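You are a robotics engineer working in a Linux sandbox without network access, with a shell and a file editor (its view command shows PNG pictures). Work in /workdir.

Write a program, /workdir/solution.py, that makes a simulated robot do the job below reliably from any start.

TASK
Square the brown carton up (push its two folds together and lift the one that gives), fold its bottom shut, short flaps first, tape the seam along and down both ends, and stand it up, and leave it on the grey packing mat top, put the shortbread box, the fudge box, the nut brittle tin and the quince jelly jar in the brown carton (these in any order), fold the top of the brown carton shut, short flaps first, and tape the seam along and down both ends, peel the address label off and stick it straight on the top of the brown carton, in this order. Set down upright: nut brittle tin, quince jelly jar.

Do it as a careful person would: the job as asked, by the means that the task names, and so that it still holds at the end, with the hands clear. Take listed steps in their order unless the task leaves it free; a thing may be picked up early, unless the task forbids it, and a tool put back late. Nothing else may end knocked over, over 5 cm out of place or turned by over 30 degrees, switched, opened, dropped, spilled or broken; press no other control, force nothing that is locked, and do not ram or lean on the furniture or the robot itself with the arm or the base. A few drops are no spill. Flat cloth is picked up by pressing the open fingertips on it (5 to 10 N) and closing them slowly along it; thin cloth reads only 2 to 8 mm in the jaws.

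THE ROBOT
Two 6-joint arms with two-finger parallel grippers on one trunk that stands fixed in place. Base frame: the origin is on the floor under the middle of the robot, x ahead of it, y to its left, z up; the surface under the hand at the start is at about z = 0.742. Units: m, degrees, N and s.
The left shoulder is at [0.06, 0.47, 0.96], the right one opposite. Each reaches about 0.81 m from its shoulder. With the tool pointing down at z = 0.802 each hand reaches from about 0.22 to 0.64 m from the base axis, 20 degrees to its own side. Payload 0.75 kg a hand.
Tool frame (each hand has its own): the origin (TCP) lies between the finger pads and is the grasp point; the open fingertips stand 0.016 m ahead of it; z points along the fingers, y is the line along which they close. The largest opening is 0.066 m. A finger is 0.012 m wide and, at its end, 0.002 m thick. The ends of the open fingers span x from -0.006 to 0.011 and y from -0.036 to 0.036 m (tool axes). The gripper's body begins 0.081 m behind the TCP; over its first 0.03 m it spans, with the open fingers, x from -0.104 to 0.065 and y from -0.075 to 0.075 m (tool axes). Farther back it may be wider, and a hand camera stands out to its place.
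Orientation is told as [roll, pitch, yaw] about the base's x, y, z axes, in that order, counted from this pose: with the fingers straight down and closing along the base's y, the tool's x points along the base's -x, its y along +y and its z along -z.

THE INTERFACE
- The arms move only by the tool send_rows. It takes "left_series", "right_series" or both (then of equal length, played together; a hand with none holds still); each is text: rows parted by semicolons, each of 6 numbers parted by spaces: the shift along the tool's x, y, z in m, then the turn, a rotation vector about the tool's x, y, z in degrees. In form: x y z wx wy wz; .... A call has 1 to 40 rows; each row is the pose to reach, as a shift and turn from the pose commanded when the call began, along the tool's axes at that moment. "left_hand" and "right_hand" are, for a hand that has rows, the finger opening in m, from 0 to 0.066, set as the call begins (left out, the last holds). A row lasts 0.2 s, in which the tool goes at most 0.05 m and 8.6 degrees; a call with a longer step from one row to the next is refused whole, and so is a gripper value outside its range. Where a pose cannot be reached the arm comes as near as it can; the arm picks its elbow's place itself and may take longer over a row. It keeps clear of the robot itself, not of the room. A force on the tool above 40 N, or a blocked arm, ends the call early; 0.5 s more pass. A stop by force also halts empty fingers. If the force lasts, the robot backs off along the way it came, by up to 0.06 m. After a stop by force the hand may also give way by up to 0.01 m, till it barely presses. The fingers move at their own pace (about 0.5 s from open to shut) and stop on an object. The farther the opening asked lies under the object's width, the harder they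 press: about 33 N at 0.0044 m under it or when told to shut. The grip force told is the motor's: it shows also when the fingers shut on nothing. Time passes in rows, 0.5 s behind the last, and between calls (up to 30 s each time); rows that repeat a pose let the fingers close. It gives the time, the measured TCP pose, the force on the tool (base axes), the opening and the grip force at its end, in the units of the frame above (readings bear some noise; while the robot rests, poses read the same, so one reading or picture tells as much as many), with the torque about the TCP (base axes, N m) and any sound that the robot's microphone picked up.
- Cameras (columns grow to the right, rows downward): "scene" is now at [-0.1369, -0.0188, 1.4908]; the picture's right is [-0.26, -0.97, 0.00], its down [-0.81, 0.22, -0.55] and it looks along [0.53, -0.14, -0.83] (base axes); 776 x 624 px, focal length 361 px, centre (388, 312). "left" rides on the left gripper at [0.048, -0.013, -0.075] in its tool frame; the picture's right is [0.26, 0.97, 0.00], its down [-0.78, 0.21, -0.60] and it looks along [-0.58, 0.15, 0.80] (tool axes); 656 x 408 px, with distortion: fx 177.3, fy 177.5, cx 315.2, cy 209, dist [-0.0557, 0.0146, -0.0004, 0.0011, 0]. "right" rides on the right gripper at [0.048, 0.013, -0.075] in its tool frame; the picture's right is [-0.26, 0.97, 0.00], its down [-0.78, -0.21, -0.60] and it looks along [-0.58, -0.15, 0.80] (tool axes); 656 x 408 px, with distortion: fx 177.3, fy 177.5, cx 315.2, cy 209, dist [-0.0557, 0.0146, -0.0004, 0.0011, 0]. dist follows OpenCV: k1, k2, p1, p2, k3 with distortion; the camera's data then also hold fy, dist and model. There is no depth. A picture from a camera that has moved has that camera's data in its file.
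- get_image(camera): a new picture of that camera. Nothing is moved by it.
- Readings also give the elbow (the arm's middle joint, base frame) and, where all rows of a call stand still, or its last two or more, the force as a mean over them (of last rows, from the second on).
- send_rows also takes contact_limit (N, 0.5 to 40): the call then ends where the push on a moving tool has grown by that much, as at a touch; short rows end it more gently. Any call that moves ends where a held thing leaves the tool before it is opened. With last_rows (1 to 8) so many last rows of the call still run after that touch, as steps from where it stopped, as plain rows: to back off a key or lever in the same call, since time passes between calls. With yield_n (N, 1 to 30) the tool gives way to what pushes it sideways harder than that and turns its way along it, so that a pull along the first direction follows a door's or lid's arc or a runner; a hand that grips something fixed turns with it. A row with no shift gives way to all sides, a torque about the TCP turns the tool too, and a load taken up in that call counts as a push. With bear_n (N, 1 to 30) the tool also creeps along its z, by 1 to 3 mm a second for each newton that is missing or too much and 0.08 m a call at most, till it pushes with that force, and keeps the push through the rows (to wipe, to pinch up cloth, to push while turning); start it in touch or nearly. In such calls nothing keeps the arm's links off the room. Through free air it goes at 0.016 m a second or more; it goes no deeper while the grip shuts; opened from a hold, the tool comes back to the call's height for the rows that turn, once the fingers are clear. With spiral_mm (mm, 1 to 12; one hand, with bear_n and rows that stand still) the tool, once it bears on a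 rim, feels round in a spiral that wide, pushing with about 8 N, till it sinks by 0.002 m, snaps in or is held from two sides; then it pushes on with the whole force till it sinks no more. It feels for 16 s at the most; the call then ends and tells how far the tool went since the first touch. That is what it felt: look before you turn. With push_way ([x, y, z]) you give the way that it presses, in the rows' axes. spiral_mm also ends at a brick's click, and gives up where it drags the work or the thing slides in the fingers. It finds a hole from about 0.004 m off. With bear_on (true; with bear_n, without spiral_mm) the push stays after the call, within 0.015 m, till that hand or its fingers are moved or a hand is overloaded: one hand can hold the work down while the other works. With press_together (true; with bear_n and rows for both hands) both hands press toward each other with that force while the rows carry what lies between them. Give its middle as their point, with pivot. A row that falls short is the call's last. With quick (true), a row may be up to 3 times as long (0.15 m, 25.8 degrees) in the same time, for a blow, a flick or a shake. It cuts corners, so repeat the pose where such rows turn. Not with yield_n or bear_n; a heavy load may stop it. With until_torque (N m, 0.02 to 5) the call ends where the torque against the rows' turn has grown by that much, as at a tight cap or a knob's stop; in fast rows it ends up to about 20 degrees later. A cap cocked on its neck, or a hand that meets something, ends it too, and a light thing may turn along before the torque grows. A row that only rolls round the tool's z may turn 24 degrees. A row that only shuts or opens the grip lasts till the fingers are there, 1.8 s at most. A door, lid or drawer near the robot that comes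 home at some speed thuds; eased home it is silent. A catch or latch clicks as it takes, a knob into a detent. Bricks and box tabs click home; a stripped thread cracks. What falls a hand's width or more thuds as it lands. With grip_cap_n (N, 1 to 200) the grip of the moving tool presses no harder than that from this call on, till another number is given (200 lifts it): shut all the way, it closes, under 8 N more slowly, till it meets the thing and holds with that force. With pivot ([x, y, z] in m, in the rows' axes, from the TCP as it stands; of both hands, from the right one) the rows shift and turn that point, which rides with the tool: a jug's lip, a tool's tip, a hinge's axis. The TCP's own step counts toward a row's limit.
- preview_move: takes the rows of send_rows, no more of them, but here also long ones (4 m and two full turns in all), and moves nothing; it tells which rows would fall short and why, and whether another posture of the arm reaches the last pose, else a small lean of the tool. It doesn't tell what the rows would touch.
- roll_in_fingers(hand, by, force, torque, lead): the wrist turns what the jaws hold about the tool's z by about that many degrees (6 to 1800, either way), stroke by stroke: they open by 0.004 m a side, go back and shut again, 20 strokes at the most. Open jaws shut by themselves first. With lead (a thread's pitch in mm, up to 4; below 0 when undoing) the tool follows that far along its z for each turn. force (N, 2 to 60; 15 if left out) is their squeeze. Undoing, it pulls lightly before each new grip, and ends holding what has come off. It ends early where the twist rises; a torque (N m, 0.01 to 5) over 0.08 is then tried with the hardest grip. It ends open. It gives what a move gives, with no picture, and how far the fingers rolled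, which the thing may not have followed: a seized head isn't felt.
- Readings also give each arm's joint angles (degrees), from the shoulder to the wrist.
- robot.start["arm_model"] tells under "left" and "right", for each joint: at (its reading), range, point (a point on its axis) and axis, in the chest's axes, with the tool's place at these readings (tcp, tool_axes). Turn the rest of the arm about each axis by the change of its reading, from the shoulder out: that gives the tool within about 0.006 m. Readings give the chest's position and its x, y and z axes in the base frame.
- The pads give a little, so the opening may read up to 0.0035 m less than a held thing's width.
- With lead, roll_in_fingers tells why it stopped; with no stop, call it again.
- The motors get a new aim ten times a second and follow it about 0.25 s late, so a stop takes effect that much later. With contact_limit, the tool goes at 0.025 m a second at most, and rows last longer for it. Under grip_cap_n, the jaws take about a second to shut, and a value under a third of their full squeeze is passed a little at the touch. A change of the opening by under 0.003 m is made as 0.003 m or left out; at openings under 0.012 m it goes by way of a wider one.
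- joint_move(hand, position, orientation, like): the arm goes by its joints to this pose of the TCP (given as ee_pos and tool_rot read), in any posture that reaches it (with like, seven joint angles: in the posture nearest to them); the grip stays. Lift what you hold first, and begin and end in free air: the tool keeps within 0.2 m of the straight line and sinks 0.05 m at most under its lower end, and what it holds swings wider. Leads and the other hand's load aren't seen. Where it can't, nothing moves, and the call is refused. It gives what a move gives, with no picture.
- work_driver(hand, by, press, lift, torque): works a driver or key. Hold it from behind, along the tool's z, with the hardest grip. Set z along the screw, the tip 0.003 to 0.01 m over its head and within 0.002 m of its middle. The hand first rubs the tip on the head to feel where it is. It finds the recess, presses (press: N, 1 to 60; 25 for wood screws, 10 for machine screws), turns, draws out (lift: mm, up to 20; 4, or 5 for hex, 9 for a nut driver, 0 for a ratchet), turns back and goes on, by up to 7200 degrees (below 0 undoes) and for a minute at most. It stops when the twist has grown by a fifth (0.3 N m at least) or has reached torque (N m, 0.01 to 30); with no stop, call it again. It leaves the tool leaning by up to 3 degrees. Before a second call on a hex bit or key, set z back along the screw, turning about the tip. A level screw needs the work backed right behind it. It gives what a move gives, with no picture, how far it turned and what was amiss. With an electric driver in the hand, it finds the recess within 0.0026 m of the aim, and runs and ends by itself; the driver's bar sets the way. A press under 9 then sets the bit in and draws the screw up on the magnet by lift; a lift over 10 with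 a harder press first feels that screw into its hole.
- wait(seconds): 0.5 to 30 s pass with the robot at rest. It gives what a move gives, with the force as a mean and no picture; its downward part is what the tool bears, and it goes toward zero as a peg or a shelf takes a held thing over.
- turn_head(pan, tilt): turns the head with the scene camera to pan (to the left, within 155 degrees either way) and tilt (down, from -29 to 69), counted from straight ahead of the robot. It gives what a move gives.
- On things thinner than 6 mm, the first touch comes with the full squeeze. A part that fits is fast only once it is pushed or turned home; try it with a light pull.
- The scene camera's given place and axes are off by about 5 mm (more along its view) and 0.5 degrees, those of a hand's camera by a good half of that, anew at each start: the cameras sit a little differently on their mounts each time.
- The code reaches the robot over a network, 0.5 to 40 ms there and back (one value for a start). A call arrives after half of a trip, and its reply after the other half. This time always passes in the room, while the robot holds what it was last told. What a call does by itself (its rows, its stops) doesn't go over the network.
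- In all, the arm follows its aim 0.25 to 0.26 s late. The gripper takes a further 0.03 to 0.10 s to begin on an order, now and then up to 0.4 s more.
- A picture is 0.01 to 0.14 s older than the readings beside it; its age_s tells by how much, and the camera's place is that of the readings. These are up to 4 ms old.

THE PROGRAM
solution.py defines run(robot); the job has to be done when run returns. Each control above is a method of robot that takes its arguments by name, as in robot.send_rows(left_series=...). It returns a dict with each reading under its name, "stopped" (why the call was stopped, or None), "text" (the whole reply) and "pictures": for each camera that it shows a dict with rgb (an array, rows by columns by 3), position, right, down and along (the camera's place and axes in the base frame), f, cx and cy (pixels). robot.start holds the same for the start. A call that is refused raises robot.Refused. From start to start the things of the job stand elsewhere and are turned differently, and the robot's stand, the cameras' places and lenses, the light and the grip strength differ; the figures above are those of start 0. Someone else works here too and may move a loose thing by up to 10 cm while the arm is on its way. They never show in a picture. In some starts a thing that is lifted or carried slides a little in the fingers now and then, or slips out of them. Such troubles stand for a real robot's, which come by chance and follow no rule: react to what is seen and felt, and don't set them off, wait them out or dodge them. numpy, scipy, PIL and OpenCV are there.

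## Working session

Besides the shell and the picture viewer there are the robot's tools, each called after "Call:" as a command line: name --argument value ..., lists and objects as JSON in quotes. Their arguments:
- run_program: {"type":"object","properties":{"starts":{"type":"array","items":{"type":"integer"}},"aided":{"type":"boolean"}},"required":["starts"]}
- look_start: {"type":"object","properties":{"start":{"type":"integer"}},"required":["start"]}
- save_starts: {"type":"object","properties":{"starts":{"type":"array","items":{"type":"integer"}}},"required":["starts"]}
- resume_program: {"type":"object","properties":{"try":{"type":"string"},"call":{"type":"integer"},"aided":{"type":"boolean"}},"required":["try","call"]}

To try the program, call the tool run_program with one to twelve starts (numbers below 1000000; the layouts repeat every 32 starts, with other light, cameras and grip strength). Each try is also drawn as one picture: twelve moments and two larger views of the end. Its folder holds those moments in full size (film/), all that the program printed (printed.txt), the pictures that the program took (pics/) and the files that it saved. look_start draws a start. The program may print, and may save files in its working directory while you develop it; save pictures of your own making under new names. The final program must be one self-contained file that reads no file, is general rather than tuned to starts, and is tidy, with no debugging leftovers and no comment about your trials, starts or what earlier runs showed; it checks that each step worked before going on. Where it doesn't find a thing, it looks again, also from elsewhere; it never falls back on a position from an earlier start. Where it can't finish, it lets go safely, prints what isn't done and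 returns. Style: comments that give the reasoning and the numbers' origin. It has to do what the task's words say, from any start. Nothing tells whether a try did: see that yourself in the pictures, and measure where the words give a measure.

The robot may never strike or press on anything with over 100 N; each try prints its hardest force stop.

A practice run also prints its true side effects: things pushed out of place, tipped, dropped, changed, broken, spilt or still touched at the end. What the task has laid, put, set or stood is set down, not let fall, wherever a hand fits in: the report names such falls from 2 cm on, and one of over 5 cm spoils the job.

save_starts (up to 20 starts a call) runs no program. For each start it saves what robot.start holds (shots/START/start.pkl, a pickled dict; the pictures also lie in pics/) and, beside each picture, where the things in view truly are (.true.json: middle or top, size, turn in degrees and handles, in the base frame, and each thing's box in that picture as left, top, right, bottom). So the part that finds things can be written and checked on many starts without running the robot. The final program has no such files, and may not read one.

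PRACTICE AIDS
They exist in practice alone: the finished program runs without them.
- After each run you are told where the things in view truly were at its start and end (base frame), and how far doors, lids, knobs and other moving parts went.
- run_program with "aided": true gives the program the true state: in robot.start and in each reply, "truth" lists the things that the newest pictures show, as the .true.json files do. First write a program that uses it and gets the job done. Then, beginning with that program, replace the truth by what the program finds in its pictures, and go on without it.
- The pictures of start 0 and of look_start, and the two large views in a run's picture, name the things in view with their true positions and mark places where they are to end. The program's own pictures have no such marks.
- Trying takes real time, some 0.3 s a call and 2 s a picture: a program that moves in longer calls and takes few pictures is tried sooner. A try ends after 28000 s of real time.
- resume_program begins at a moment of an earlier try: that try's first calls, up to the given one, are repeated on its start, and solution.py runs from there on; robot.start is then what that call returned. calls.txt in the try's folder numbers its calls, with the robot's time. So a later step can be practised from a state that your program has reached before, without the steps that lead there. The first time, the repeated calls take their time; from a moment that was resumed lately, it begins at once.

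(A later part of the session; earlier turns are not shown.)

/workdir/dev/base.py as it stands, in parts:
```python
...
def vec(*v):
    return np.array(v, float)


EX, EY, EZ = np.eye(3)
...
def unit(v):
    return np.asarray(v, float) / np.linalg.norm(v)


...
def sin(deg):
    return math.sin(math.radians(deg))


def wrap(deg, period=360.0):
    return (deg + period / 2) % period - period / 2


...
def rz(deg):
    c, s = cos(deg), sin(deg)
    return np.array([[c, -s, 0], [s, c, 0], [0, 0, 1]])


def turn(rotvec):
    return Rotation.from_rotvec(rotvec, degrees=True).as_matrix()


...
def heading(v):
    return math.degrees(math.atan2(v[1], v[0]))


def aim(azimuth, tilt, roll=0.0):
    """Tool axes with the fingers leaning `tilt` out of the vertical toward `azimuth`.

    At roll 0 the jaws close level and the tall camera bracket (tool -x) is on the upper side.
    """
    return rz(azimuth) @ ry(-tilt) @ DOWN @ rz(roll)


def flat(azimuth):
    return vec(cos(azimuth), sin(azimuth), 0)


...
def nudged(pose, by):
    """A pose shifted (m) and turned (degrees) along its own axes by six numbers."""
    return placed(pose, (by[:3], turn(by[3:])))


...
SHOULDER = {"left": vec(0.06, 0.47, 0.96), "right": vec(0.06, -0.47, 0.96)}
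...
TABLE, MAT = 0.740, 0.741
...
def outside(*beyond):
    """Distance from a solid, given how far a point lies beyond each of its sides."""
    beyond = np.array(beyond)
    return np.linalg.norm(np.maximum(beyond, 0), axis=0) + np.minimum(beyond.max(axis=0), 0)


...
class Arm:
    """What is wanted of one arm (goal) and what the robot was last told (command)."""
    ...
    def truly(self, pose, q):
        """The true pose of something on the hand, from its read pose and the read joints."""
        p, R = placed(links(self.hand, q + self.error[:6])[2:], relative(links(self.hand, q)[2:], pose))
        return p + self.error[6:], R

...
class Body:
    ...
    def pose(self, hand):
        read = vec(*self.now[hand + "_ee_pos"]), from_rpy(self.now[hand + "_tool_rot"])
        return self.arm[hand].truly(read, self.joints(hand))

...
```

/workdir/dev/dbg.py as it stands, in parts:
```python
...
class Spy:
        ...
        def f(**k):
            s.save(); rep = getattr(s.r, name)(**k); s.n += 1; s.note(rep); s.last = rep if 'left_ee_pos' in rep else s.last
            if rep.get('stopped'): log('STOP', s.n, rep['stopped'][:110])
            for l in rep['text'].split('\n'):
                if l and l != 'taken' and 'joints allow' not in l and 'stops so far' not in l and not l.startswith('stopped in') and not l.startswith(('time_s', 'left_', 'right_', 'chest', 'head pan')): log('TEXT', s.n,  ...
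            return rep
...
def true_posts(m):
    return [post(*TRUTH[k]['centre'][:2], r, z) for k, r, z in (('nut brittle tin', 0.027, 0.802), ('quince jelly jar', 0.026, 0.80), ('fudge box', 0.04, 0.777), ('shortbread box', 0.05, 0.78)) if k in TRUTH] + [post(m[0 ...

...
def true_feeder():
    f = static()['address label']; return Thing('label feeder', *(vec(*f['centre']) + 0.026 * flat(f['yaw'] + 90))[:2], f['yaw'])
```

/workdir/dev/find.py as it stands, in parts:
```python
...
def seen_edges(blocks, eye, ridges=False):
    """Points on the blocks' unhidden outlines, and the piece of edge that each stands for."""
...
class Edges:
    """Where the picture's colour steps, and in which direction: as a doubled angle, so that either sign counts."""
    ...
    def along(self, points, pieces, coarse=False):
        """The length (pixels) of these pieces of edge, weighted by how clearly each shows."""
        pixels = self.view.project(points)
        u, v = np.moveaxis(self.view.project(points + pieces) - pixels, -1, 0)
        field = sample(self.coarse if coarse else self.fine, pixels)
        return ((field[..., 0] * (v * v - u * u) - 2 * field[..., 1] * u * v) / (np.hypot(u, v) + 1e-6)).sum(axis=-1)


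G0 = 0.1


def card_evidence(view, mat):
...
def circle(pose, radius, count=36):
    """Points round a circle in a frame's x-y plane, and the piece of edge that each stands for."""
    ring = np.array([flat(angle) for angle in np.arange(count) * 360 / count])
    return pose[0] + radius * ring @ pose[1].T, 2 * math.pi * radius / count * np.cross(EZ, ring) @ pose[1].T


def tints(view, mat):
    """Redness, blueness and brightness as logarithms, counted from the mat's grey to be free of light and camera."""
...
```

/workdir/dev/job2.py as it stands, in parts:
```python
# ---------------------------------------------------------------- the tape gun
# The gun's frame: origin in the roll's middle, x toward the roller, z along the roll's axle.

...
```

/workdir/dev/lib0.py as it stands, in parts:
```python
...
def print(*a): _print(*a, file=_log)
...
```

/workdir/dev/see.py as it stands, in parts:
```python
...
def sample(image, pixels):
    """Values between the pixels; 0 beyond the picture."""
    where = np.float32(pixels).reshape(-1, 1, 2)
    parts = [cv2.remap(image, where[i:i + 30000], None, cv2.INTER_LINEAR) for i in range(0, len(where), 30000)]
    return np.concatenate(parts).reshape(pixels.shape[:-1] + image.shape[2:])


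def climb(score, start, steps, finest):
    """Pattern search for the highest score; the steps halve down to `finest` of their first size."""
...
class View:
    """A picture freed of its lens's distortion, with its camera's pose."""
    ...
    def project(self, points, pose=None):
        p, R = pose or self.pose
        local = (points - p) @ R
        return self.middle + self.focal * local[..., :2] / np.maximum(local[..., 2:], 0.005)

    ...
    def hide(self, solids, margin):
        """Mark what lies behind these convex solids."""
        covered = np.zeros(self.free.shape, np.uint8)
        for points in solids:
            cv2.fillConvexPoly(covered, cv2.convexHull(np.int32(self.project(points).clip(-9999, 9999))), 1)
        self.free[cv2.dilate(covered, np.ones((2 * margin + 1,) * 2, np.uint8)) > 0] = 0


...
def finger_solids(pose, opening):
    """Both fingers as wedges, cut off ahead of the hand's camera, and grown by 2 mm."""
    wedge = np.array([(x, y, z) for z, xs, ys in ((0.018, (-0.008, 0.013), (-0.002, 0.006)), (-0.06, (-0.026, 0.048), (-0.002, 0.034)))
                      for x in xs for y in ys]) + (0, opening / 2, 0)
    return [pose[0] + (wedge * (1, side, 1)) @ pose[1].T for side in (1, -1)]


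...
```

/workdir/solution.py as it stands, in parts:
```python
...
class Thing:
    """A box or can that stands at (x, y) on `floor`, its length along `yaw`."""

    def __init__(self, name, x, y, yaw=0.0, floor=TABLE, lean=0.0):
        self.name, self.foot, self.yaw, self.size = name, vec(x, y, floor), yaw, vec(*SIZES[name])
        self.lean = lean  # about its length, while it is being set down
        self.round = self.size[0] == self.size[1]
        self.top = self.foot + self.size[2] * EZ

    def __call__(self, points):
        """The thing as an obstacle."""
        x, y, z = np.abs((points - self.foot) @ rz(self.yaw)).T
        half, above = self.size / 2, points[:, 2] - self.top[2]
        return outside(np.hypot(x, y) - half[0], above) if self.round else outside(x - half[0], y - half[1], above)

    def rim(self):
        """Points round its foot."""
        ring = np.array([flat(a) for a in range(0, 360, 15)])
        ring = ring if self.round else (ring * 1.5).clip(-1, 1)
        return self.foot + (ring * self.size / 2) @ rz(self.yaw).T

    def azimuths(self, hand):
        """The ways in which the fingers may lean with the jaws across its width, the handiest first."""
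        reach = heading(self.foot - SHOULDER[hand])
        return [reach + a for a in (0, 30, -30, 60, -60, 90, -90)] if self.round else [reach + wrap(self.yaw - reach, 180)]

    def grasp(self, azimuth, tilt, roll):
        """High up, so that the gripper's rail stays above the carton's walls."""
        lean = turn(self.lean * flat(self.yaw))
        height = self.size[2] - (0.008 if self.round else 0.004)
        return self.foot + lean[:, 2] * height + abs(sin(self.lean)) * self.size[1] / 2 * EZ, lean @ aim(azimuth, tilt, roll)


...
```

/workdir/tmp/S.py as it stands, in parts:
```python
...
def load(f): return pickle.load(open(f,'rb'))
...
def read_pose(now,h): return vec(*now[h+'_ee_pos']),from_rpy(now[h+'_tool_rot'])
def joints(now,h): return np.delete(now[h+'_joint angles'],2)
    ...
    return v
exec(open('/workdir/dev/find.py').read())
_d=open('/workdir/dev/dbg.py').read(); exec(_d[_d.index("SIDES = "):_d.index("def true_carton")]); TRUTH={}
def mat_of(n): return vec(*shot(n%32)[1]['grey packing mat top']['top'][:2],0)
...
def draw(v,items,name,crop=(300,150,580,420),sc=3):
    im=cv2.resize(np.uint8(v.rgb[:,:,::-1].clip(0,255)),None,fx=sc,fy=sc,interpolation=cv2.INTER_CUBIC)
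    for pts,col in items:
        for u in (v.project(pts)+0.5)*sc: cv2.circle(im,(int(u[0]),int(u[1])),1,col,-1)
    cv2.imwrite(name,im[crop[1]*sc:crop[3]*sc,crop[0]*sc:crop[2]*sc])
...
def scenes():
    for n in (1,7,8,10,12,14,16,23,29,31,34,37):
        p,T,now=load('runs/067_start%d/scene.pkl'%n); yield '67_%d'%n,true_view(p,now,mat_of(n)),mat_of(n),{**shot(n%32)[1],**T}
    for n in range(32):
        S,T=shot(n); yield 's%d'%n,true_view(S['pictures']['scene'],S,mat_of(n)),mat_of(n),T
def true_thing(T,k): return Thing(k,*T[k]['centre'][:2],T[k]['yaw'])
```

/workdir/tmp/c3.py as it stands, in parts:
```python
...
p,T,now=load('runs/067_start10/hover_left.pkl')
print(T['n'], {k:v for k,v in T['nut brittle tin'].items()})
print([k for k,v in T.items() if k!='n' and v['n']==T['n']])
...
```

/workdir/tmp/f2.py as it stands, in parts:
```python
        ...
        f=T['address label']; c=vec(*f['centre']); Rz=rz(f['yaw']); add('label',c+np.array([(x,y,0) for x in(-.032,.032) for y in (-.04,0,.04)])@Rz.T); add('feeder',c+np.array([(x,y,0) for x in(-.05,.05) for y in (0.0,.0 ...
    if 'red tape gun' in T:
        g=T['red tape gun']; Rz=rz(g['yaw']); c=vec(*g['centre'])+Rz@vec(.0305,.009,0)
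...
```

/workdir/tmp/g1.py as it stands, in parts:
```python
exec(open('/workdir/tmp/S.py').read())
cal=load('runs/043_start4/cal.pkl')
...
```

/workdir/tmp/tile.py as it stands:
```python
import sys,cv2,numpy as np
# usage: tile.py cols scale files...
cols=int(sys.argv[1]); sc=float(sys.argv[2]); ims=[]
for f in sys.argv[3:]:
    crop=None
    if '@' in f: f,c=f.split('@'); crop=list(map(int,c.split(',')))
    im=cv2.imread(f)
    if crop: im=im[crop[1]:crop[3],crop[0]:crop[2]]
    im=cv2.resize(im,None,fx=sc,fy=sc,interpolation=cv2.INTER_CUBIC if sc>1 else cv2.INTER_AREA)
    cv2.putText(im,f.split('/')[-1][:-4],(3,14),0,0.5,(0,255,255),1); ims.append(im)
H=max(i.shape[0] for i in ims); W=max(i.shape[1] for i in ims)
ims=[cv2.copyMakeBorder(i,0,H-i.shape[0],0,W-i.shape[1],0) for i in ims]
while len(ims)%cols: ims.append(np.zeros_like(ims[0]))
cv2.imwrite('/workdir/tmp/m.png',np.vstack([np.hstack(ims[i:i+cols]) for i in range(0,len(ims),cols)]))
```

View /workdir/tmp/m.png

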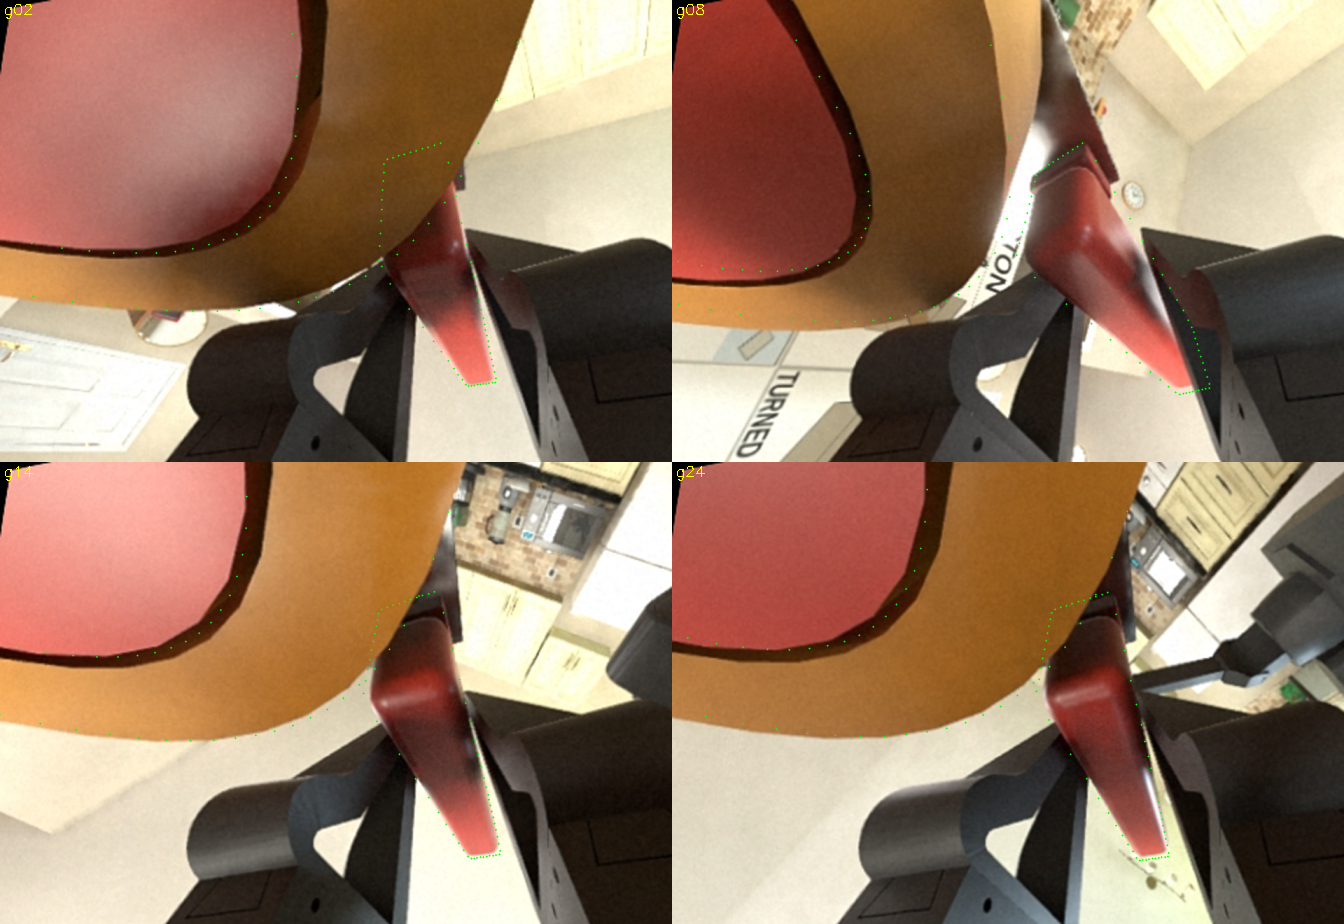

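```bash
cd /workdir && cat > dev/thing.py <<'E'


# ---------------------------------------------------------------- goods, label feeder and tape gun

SIZES = {"nut brittle tin": (0.051, 0.051, 0.062), "quince jelly jar": (0.048, 0.048, 0.058),
         "fudge box": (0.075, 0.05, 0.036), "shortbread box": (0.11, 0.046, 0.04),
         "label feeder": (0.118, 0.12, 0.075), "tape gun": (0.098, 0.098, 0.058)}
GOODS = list(SIZES)[:4]

# Colours as ranges of redness, blueness and brightness (see tints), wide enough for glare and shade.
WHITE, BLUE = ((-0.1, 0.12), (-0.12, 0.1), (0.35, 9)), ((-9, 0.15), (0.1, 9), (-9, 0.2))
YELLOW, ORANGE = ((-0.1, 0.22), (-9, -0.14), (0.32, 9)), ((0.15, 9), (-9, -0.15), (-9, 0.3))
PINK, ROSE = ((0, 0.45), (-0.1, 0.1), (0.25, 9)), ((0.25, 0.6), (-0.2, 0.1), (-9, 0.35))
MINT, GREEN = ((-9, -0.03), (-0.25, 0.05), (0.1, 9)), ((-9, -0.08), (-0.45, 0), (-9, 0.3))
DARK, RED = ((-0.08, 0.1), (-0.1, 0.08), (-9, 0.15)), ((0.45, 9), (-0.22, 0.1), (-9, 0.4))
COLOURS = dict(zip(SIZES, ((WHITE, BLUE), (YELLOW, ORANGE), (PINK, ROSE), (MINT, GREEN), (WHITE, DARK), (RED, RED))))


class Thing:
    """A box or can that stands at (x, y) on `floor`, its length along `yaw`."""

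    def __init__(self, name, x=0.0, y=0.0, yaw=0.0, floor=TABLE, lean=0.0):
        self.name, self.foot, self.yaw, self.size = name, vec(x, y, floor), yaw, vec(*SIZES[name])
        self.lean = lean  # about its length, while it is being set down
        self.round = self.size[0] == self.size[1]
        self.top = self.foot + self.size[2] * EZ

    def at(self, x, y, yaw):
        return type(self)(self.name, x, y, yaw, self.foot[2])

    def points(self, xs, ys, z):
        return self.foot + np.array(list(product(xs, ys, [z]))) @ rz(self.yaw).T

    def yaws(self):
        return [0] if self.round else range(0, 180, 15)

    def __call__(self, points):
        """The thing as an obstacle."""
        x, y, z = np.abs((points - self.foot) @ rz(self.yaw)).T
        half, above = self.size / 2, points[:, 2] - self.top[2]
        return outside(np.hypot(x, y) - half[0], above) if self.round else outside(x - half[0], y - half[1], above)

    def rim(self):
        """Points round its foot."""
        ring = np.array([flat(a) for a in range(0, 360, 15)])
        ring = ring if self.round else (ring * 1.5).clip(-1, 1)
        return self.foot + (ring * self.size / 2) @ rz(self.yaw).T

    def patches(self, eye):
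        """Points of its two colours: on its top, and on the sides that face the eye."""
        rim = self.rim()
        top = self.top + np.vstack([(rim[::2] - self.foot) * 0.8, (rim[::4] - self.foot) * 0.4])
        ahead = rim[self(rim + 0.01 * unit((eye - self.foot) * (1, 1, 0)) + 0.01 * EZ) > 0.006]
        return top, np.vstack([ahead[i::2] + share * self.size[2] * EZ for i, share in enumerate((0.25, 0.6))])

    def edges(self, eye):
        if self.round:
            return circle((self.top, np.eye(3)), self.size[0] / 2)
        return seen_edges(((self.foot + self.top)[None] / 2, rz(self.yaw)[None], self.size[None] / 2), eye, True)

    def azimuths(self, hand):
        """The ways in which the fingers may lean with the jaws across its width, the handiest first."""
        reach = heading(self.foot - SHOULDER[hand])
        return [reach + a for a in (0, 30, -30, 60, -60, 90, -90)] if self.round else [reach + wrap(self.yaw - reach, 180)]

    def grasp(self, azimuth, tilt, roll):
        """High up, so that the gripper's rail stays above the carton's walls."""
        lean = turn(self.lean * flat(self.yaw))
        height = self.size[2] - (0.008 if self.round else 0.004)
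        return self.foot + lean[:, 2] * height + abs(sin(self.lean)) * self.size[1] / 2 * EZ, lean @ aim(azimuth, tilt, roll)


LABEL, OVERHANG = vec(0.114, 0.076), 0.024


class Feeder(Thing):
    """The label lies on its top and overhangs the end from which `yaw` points."""

    def yaws(self):
        return range(0, 360, 12)

    def label(self):
        return self.top - (self.size[0] / 2 + OVERHANG - LABEL[0] / 2) * flat(self.yaw)

    def patches(self, eye):
        return (self.points((-0.078, -0.05, -0.02, 0.005, 0.026), (-0.033, 0.033), self.size[2]),
                np.vstack([self.points((-0.035, 0, 0.04), (-0.052, 0.052), self.size[2]), self.points([0.046], (-0.025, 0, 0.025), self.size[2])]))

    def edges(self, eye):
        return seen_edges((np.array([(self.foot + self.top) / 2, self.label()]), np.array([rz(self.yaw)] * 2),
                           np.array([self.size, (*LABEL, 0.001)]) / 2), eye)


# The gun's frame: origin in the roll's middle, x toward the roller, z along the roll's axle.
ROLL_RADIUS, HUB_RADIUS, ROLL_SIDE, AXLE = 0.049, 0.0305, 0.026, 0.029
HANDLE, HANDLE_HALF = vec(-0.1175, -0.027, -0.003), vec(0.0665, 0.01, 0.021)
ROLLER, ROLLER_RADIUS = vec(0.110, -0.058, 0), 0.0125
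GUN_GRIP = vec(-0.086, -0.027, -0.003)


class Gun(Thing):
    """The tape gun lying on its side, with (x, y) under its roll's middle."""

    def yaws(self):
        return range(0, 360, 8)

    def frame(self):
        return self.foot + AXLE * EZ, rz(self.yaw)

    def __call__(self, points):
        x, y, z = ((points - self.frame()[0]) @ self.frame()[1]).T
        return np.min([super().__call__(points), outside(np.abs(x + 0.03) - 0.155, np.abs(y + 0.027) - 0.012, z - 0.02),
                       outside(np.abs(x - 0.09) - 0.035, np.abs(y + 0.045) - 0.028, z - AXLE)], axis=0)

    def patches(self, eye):
        return (self.points((-0.018, 0, 0.018), (-0.018, 0, 0.018), AXLE + ROLL_SIDE),
                self.points(np.linspace(-0.175, -0.07, 9), [HANDLE[1]], AXLE + 0.012))

    def edges(self, eye):
        p, R = self.frame()
        parts = [circle((p + ROLL_SIDE * EZ, R), radius) for radius in (HUB_RADIUS, ROLL_RADIUS)]
        parts.append(seen_edges(((p + R @ HANDLE)[None], R[None], HANDLE_HALF[None]), eye))
        return [np.vstack(part) for part in zip(*parts)]


def blank(name):
    return {"label feeder": Feeder, "tape gun": Gun}.get(name, Thing)(name)


def refine_thing(edges, thing, reach):
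    """The thing's place within `reach` (m), by its edges alone; and the share of them that shows."""
    def score(at, coarse=False):
        return edges.along(*thing.at(*at).edges(edges.view.pose[0]), coarse)

    turns = 0 if len(thing.yaws()) == 1 else 3
    grid = np.linspace(-reach, reach, 2 * math.ceil(reach / 0.003) + 1)
    shifts = np.array(list(product(grid, grid, [0])))
    starts = []
    for turned in sorted({-2 * turns, -turns, 0, turns, 2 * turns}):
        points, pieces = thing.at(*thing.foot[:2], thing.yaw + turned).edges(edges.view.pose[0])
        scores = edges.along(points + shifts[:, None], pieces, True)
        starts.append((scores.max(), *(thing.foot + shifts[scores.argmax()])[:2], thing.yaw + turned))
    value, at = climb(score, max(starts)[1:], (0.0015, 0.0015, turns / 2), 0.2)
    return thing.at(*at), value / edges.length(*thing.at(*at).edges(edges.view.pose[0]))


def find_thing(view, mat, thing, taken=()):
    """Search the table for the thing's two colours, and confirm by its edges. Gives it and a score up to 1, or None."""
    tint, edges, eye = tints(view, mat), Edges(view), view.pose[0]
    likeness = [np.float32((1 + np.min([np.minimum(t - low, high - t) for t, (low, high) in zip(tint, colour)], axis=0) / 0.06).clip(-0.5, 1) * view.free)
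                for colour in COLOURS[thing.name]]

    def colour_score(thing, shifts=np.zeros((1, 3))):
        first, second = (sample(image, view.project(points + shifts[:, None])).mean(axis=1) for image, points in zip(likeness, thing.patches(eye)))
        return (first + second + np.minimum(first, second)) / 3

    shifts = np.array(list(product(np.arange(-0.21, 0.27, 0.007), np.arange(-0.5, 0.5, 0.007), [0])))
    for solid in taken:
        shifts = shifts[solid(shifts + (*mat[:2], thing.top[2] - 0.02)) > 0.01]
    scores = np.array([colour_score(thing.at(*mat[:2], yaw), shifts) for yaw in thing.yaws()])
    found = []
    for _ in range(3):
        turned, place = np.unravel_index(scores.argmax(), scores.shape)
        scores[:, np.linalg.norm(shifts - shifts[place], axis=1) < 0.04] = -1
        option, shown = refine_thing(edges, thing.at(*(mat + shifts[place])[:2], thing.yaws()[turned]), 0.009)
        found.append((option, (colour_score(option)[0] + 2 * shown) / 2))
    return max(found, key=lambda option: option[1])
E
python3 - <<'E'
s=open('dev/find.py').read()
s=s.replace('''

G0 = 0.1''','''
    def length(self, points, pieces):
        """The length (pixels) of as much of these pieces as is in view."""
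        pixels = self.view.project(points)
        return np.linalg.norm(self.view.project(points + pieces) - pixels, axis=1) @ sample(self.view.free, pixels).clip(0.3)


G0 = 0.1''')
open('dev/find.py','w').write(s)
s=open('tmp/S.py').read()
s=s.replace("def true_thing(T,k): return Thing(k,*T[k]['centre'][:2],T[k]['yaw'])","""def true_thing(T,k):
    if k=='tape gun': g=T.get('red tape gun'); return g and Gun(k,*(vec(*g['centre'])+rz(g['yaw'])@vec(.0305,.009,0))[:2],g['yaw'])
    if k=='label feeder': f=T.get('address label'); return f and Feeder(k,*(vec(*f['centre'])+.026*flat(f['yaw']+90))[:2],f['yaw']+90)
    return Thing(k,*T[k]['centre'][:2],T[k]['yaw'])""")
open('tmp/S.py','w').write(s)
E
cat > tmp/f3.py <<'E'
exec(open('/workdir/tmp/S.py').read())
np.set_printoptions(precision=1); R={}; par=int(sys.argv[1])
for i,(name,v,mat,T) in enumerate(scenes()):
    if i%2!=par: continue
    for k in SIZES:
        t=true_thing(T,k)
        if not t: continue
        vis=sample(v.free,v.project(np.vstack(t.patches(v.pose[0])))).mean()
        t0=time.process_time(); f,s=find_thing(v,mat,blank(k)); e=np.r_[(f.foot-t.foot)[:2]*1000,0 if len(t.yaws())==1 else wrap(f.yaw-t.yaw,180 if k in GOODS else 360)]
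        bad=np.abs(e).max()>5
        if bad and vis>.6: print(name,k,'vis %.1f score %.2f'%(vis,s),e); draw(v,[(f.edges(v.pose[0])[0],(0,0,255))],'tmp/bad_%s_%s.png'%(name,k[:3]),(150,150,620,450),2)
        R.setdefault(k,[]).append((*e,s,bad,vis,time.process_time()-t0))
for k,a in R.items():
    a=np.array(a); g=a[a[:,4]==0]; print(k.ljust(17),len(g),'/',len(a),'mean',g[:,:3].mean(0),'sd',g[:,:3].std(0),'score min %.2f med %.2f'%(g[:,3].min(),np.median(g[:,3])),'wrong',(a[a[:,4]==1,3]*100).round().astype(int),'%.1fs'%a[:,6].mean())
E
(python3 tmp/f3.py 0 > tmp/o0 2>&1 & python3 tmp/f3.py 1 > tmp/o1 2>&1; wait; cat tmp/o0 tmp/o1)
```

```text
67_1 label feeder vis 1.0 score 0.86 [-6.  -0.4  0.4]
67_1 tape gun vis 1.0 score 0.76 [0.9 7.5 5.9]
67_8 tape gun vis 1.0 score 0.68 [-1.9  6.4 -0.1]
67_12 quince jelly jar vis 1.0 score 0.67 [ 148.5 -428.7    0. ]
67_29 tape gun vis 1.0 score 0.76 [-0.2  5.8  3.4]
s0 quince jelly jar vis 1.0 score 0.55 [  24.1 -475.2    0. ]
s4 quince jelly jar vis 1.0 score 0.47 [ -81.5 -241.2    0. ]
s12 quince jelly jar vis 1.0 score 0.52 [  15.  -356.7    0. ]
s28 quince jelly jar vis 0.8 score 0.44 [  17.1 -477.7    0. ]
s30 quince jelly jar vis 1.0 score 0.51 [  35.  -436.6    0. ]
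nut brittle tin   22 / 22 mean [-1.3  0.4  0. ] sd [1.  0.6 0. ] score min 0.87 med 1.03 wrong [] 0.1s
quince jelly jar  16 / 22 mean [-0.3 -0.4  0. ] sd [1.  0.5 0. ] score min 0.83 med 1.00 wrong [67 55 47 52 44 51] 0.1s
fudge box         22 / 22 mean [-0.2 -0.1  0.1] sd [0.6 0.7 0.5] score min 0.83 med 0.90 wrong [] 0.2s
shortbread box    22 / 22 mean [-0.1 -0.1  0.1] sd [0.8 0.7 0.4] score min 0.61 med 0.82 wrong [] 0.2s
label feeder      16 / 22 mean [0.3 0.1 0.2] sd [0.9 0.6 0.4] score min 0.46 med 0.81 wrong [86 17 24 10 12 25] 0.4s
tape gun          6 / 9 mean [-0.3  0.4 -0.2] sd [1.9 3.7 2. ] score min 0.70 med 0.76 wrong [76 68 76] 0.5s
67_7 tape gun vis 1.0 score 0.79 [ 1.1 -5.1 -1.8]
67_23 tape gun vis 1.0 score 0.76 [ 3.1 -5.8 -2. ]
67_37 tape gun vis 1.0 score 0.70 [-0.6  5.6  0.1]
s9 quince jelly jar vis 1.0 score 0.50 [  12. -242.    0.]
s13 quince jelly jar vis 0.7 score 0.55 [ 170.8 -208.5    0. ]
s17 quince jelly jar vis 1.0 score 0.56 [   1.  -353.6    0. ]
s25 nut brittle tin vis 1.0 score 1.04 [  2.3 -10.5   0. ]
s25 quince jelly jar vis 1.0 score 0.87 [  1.5 -12.4   0. ]
s25 fudge box vis 1.0 score 0.75 [  3.3 -11.2   0.6]
s25 shortbread box vis 1.0 score 0.65 [  2.8 -12.1   0.2]
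s25 label feeder vis 0.6 score 0.53 [  1.4 -11.6   0. ]
nut brittle tin   21 / 22 mean [-0.7 -0.3  0. ] sd [0.7 0.6 0. ] score min 0.82 med 1.03 wrong [104] 0.1s
quince jelly jar  18 / 22 mean [ 0.3 -0.5  0. ] sd [0.6 0.6 0. ] score min 0.84 med 1.00 wrong [50 55 56 87] 0.1s
fudge box         21 / 22 mean [-0.2 -0.2  0.1] sd [0.7 0.5 0.8] score min 0.62 med 0.90 wrong [75] 0.3s
shortbread box    21 / 22 mean [ 0.4 -0.1 -0. ] sd [0.6 0.6 0.5] score min 0.62 med 0.83 wrong [65] 0.3s
label feeder      13 / 22 mean [0.6 0.  0.3] sd [1.7 0.7 1. ] score min 0.33 med 0.82 wrong [ 6 18 18 12 21 15 53 14 16] 0.4s
tape gun          4 / 7 mean [-0.6  1.8  0.7] sd [2.2 1.7 1.7] score min 0.69 med 0.72 wrong [79 76 70] 0.6s
```

```bash
cd /workdir && python3 tmp/tile.py 3 1.6 tmp/bad_67_1_tap.png@680,160,940,420 tmp/bad_67_23_tap.png@560,160,860,420 tmp/bad_67_7_tap.png@600,160,900,420 tmp/bad_67_1_lab.png@200,140,460,320
```

```text
(no output)
```

View /workdir/tmp/m.png

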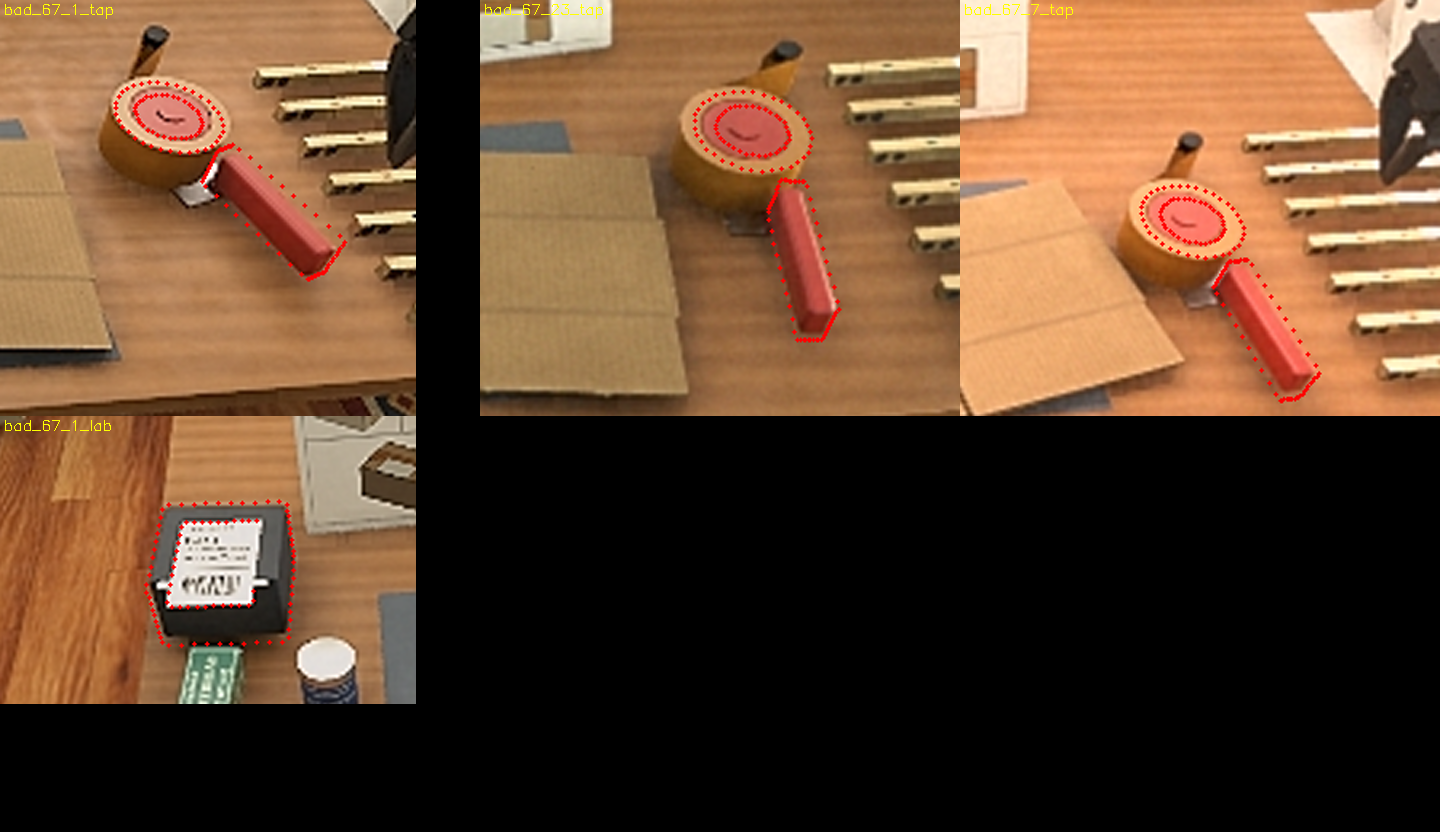

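```bash
cd /workdir && cat > tmp/f4.py <<'E'
exec(open('/workdir/tmp/S.py').read())
G=[];F=[]
for i,(name,v,mat,T) in enumerate(scenes()):
    if i>=12: break
    e=Edges(v); G.append((e,true_thing(T,'tape gun'))); F.append((e,true_thing(T,'label feeder')))
def gs(P,co):
    global HUB_RADIUS,ROLL_RADIUS,ROLL_SIDE,HANDLE,HANDLE_HALF
    HUB_RADIUS,ROLL_RADIUS,ROLL_SIDE=P[:3]; HANDLE=P[3:6]; HANDLE_HALF=P[6:9]
    return sum(e.along(*g.at(*(g.foot+rz(g.yaw)@vec(*P[9:11],0))[:2],g.yaw).edges(e.view.pose[0]),co) for e,g in G if g)
P=vec(.037,.053,.024,-.1175,-.027,0,.064,.011,.014,0,0)
for co in (True,False): val,P=climb(lambda P:gs(P,co),P,[.002]*11,.1); print(val,P*1000)
def fs(P,co):
    return sum(e.along(*seen_edges((np.array([f.foot+rz(f.yaw)@vec(P[0],0,P[3]/2)]),np.array([rz(f.yaw)]),P[None,1:4]/2),e.view.pose[0]),co) for e,f in F)
P=vec(0,.112,.114,.073)
for co in (True,False): val,P=climb(lambda P:fs(P,co),P,[.002]*4,.1); print(val,P*1000)
def ls(P,co):
    return sum(e.along(*seen_edges((np.array([f.label()+rz(f.yaw)@vec(P[0],P[1],0)]),np.array([rz(f.yaw)]),vec(P[2],P[3],.001)[None]/2),e.view.pose[0]),co) for e,f in F)
P=vec(0,0,.114,.076)
for co in (True,False): val,P=climb(lambda P:ls(P,co),P,[.002]*4,.1); print(val,P*1000)
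E
python3 tmp/f4.py
```

```text
862.9031073671051 [  38.     38.     23.25 -125.    -26.75   -1.     64.5     9.     15.75    7.5     0.  ]
1420.7507995368373 [  38.5    38.5    23.75 -125.75  -26.75   -1.25   64.      8.25   15.75    7.5     0.  ]
482.51921675358136 [  4.25 106.75 118.25  72.75]
804.850722442411 [  4.5  107.   118.75  72.75]
251.83585488963882 [  1.   0. 119.  76.]
631.523673914239 [ -0.5   0.  117.   77. ]
```

```bash
cd /workdir && cat >> tmp/S.py <<'E'
def hand_view(run,name,hand,n):
    p,T,now=load('runs/%s/%s.pkl'%(run,name)); mat,sc,err=load('runs/%s/cal.pkl'%run); a=Arm(hand); a.error=err[hand][:9].copy(); a.error[6:8]-=mat[:2]-mat_of(n)[:2]
    v=View(p); q=joints(now,hand); v.pose=nudged(a.truly(v.told,q),err[hand][9:]); v.hide(finger_solids(a.truly(read_pose(now,hand),q),now[hand+'_opening']),3); return v,T
E
cat > tmp/f4.py <<'E'
exec(open('/workdir/tmp/S.py').read())
G=[]
for i,(name,v,mat,T) in enumerate(scenes()):
    if i>=12: break
    n=int(name[3:]); G.append((Edges(v),true_thing(T,'tape gun'))); v,T=hand_view('067_start%d'%n,'hover_right','right',n); G.append((Edges(v),true_thing(T,'tape gun')))
def fit(f,P,st):
    for co in (True,False): val,P=climb(lambda P:sum(e.along(*f(g.frame(),e.view.pose[0],P),co) for e,g in G),P,st,.1)
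    print(round(val),P*1000)
circ=lambda fr,eye,P: circle((fr[0]+fr[1]@P[:3],fr[1]),P[3])
fit(circ,vec(0.003,0,.028,.037),[.002]*4); fit(circ,vec(0.003,0,.025,.053),[.001]*4); fit(circ,vec(0.003,0,.028,.033),[.001,.001,.001,0])
fit(lambda fr,eye,P: seen_edges(((fr[0]+fr[1]@P[:3])[None],fr[1][None],P[None,3:]),eye),vec(-.118,-.027,0,.064,.01,.015),[.002]*6)
e,g=G[9]; draw(e.view,[(circle((g.frame()[0]+.028*EZ,np.eye(3)),.037)[0],(0,255,0)),(circle((g.frame()[0]+.025*EZ,np.eye(3)),.053)[0],(255,0,0))],'tmp/m.png',(230,0,400,260),4)
E
python3 tmp/f4.py
```

```text
956 [ 7.5   0.   23.25 38.  ]
946 [ 6.38  0.5  24.5  54.12]
691 [-3.75  3.5  34.   33.  ]
1532 [-118.75  -26.25   -0.25   64.25    9.5    15.  ]
```

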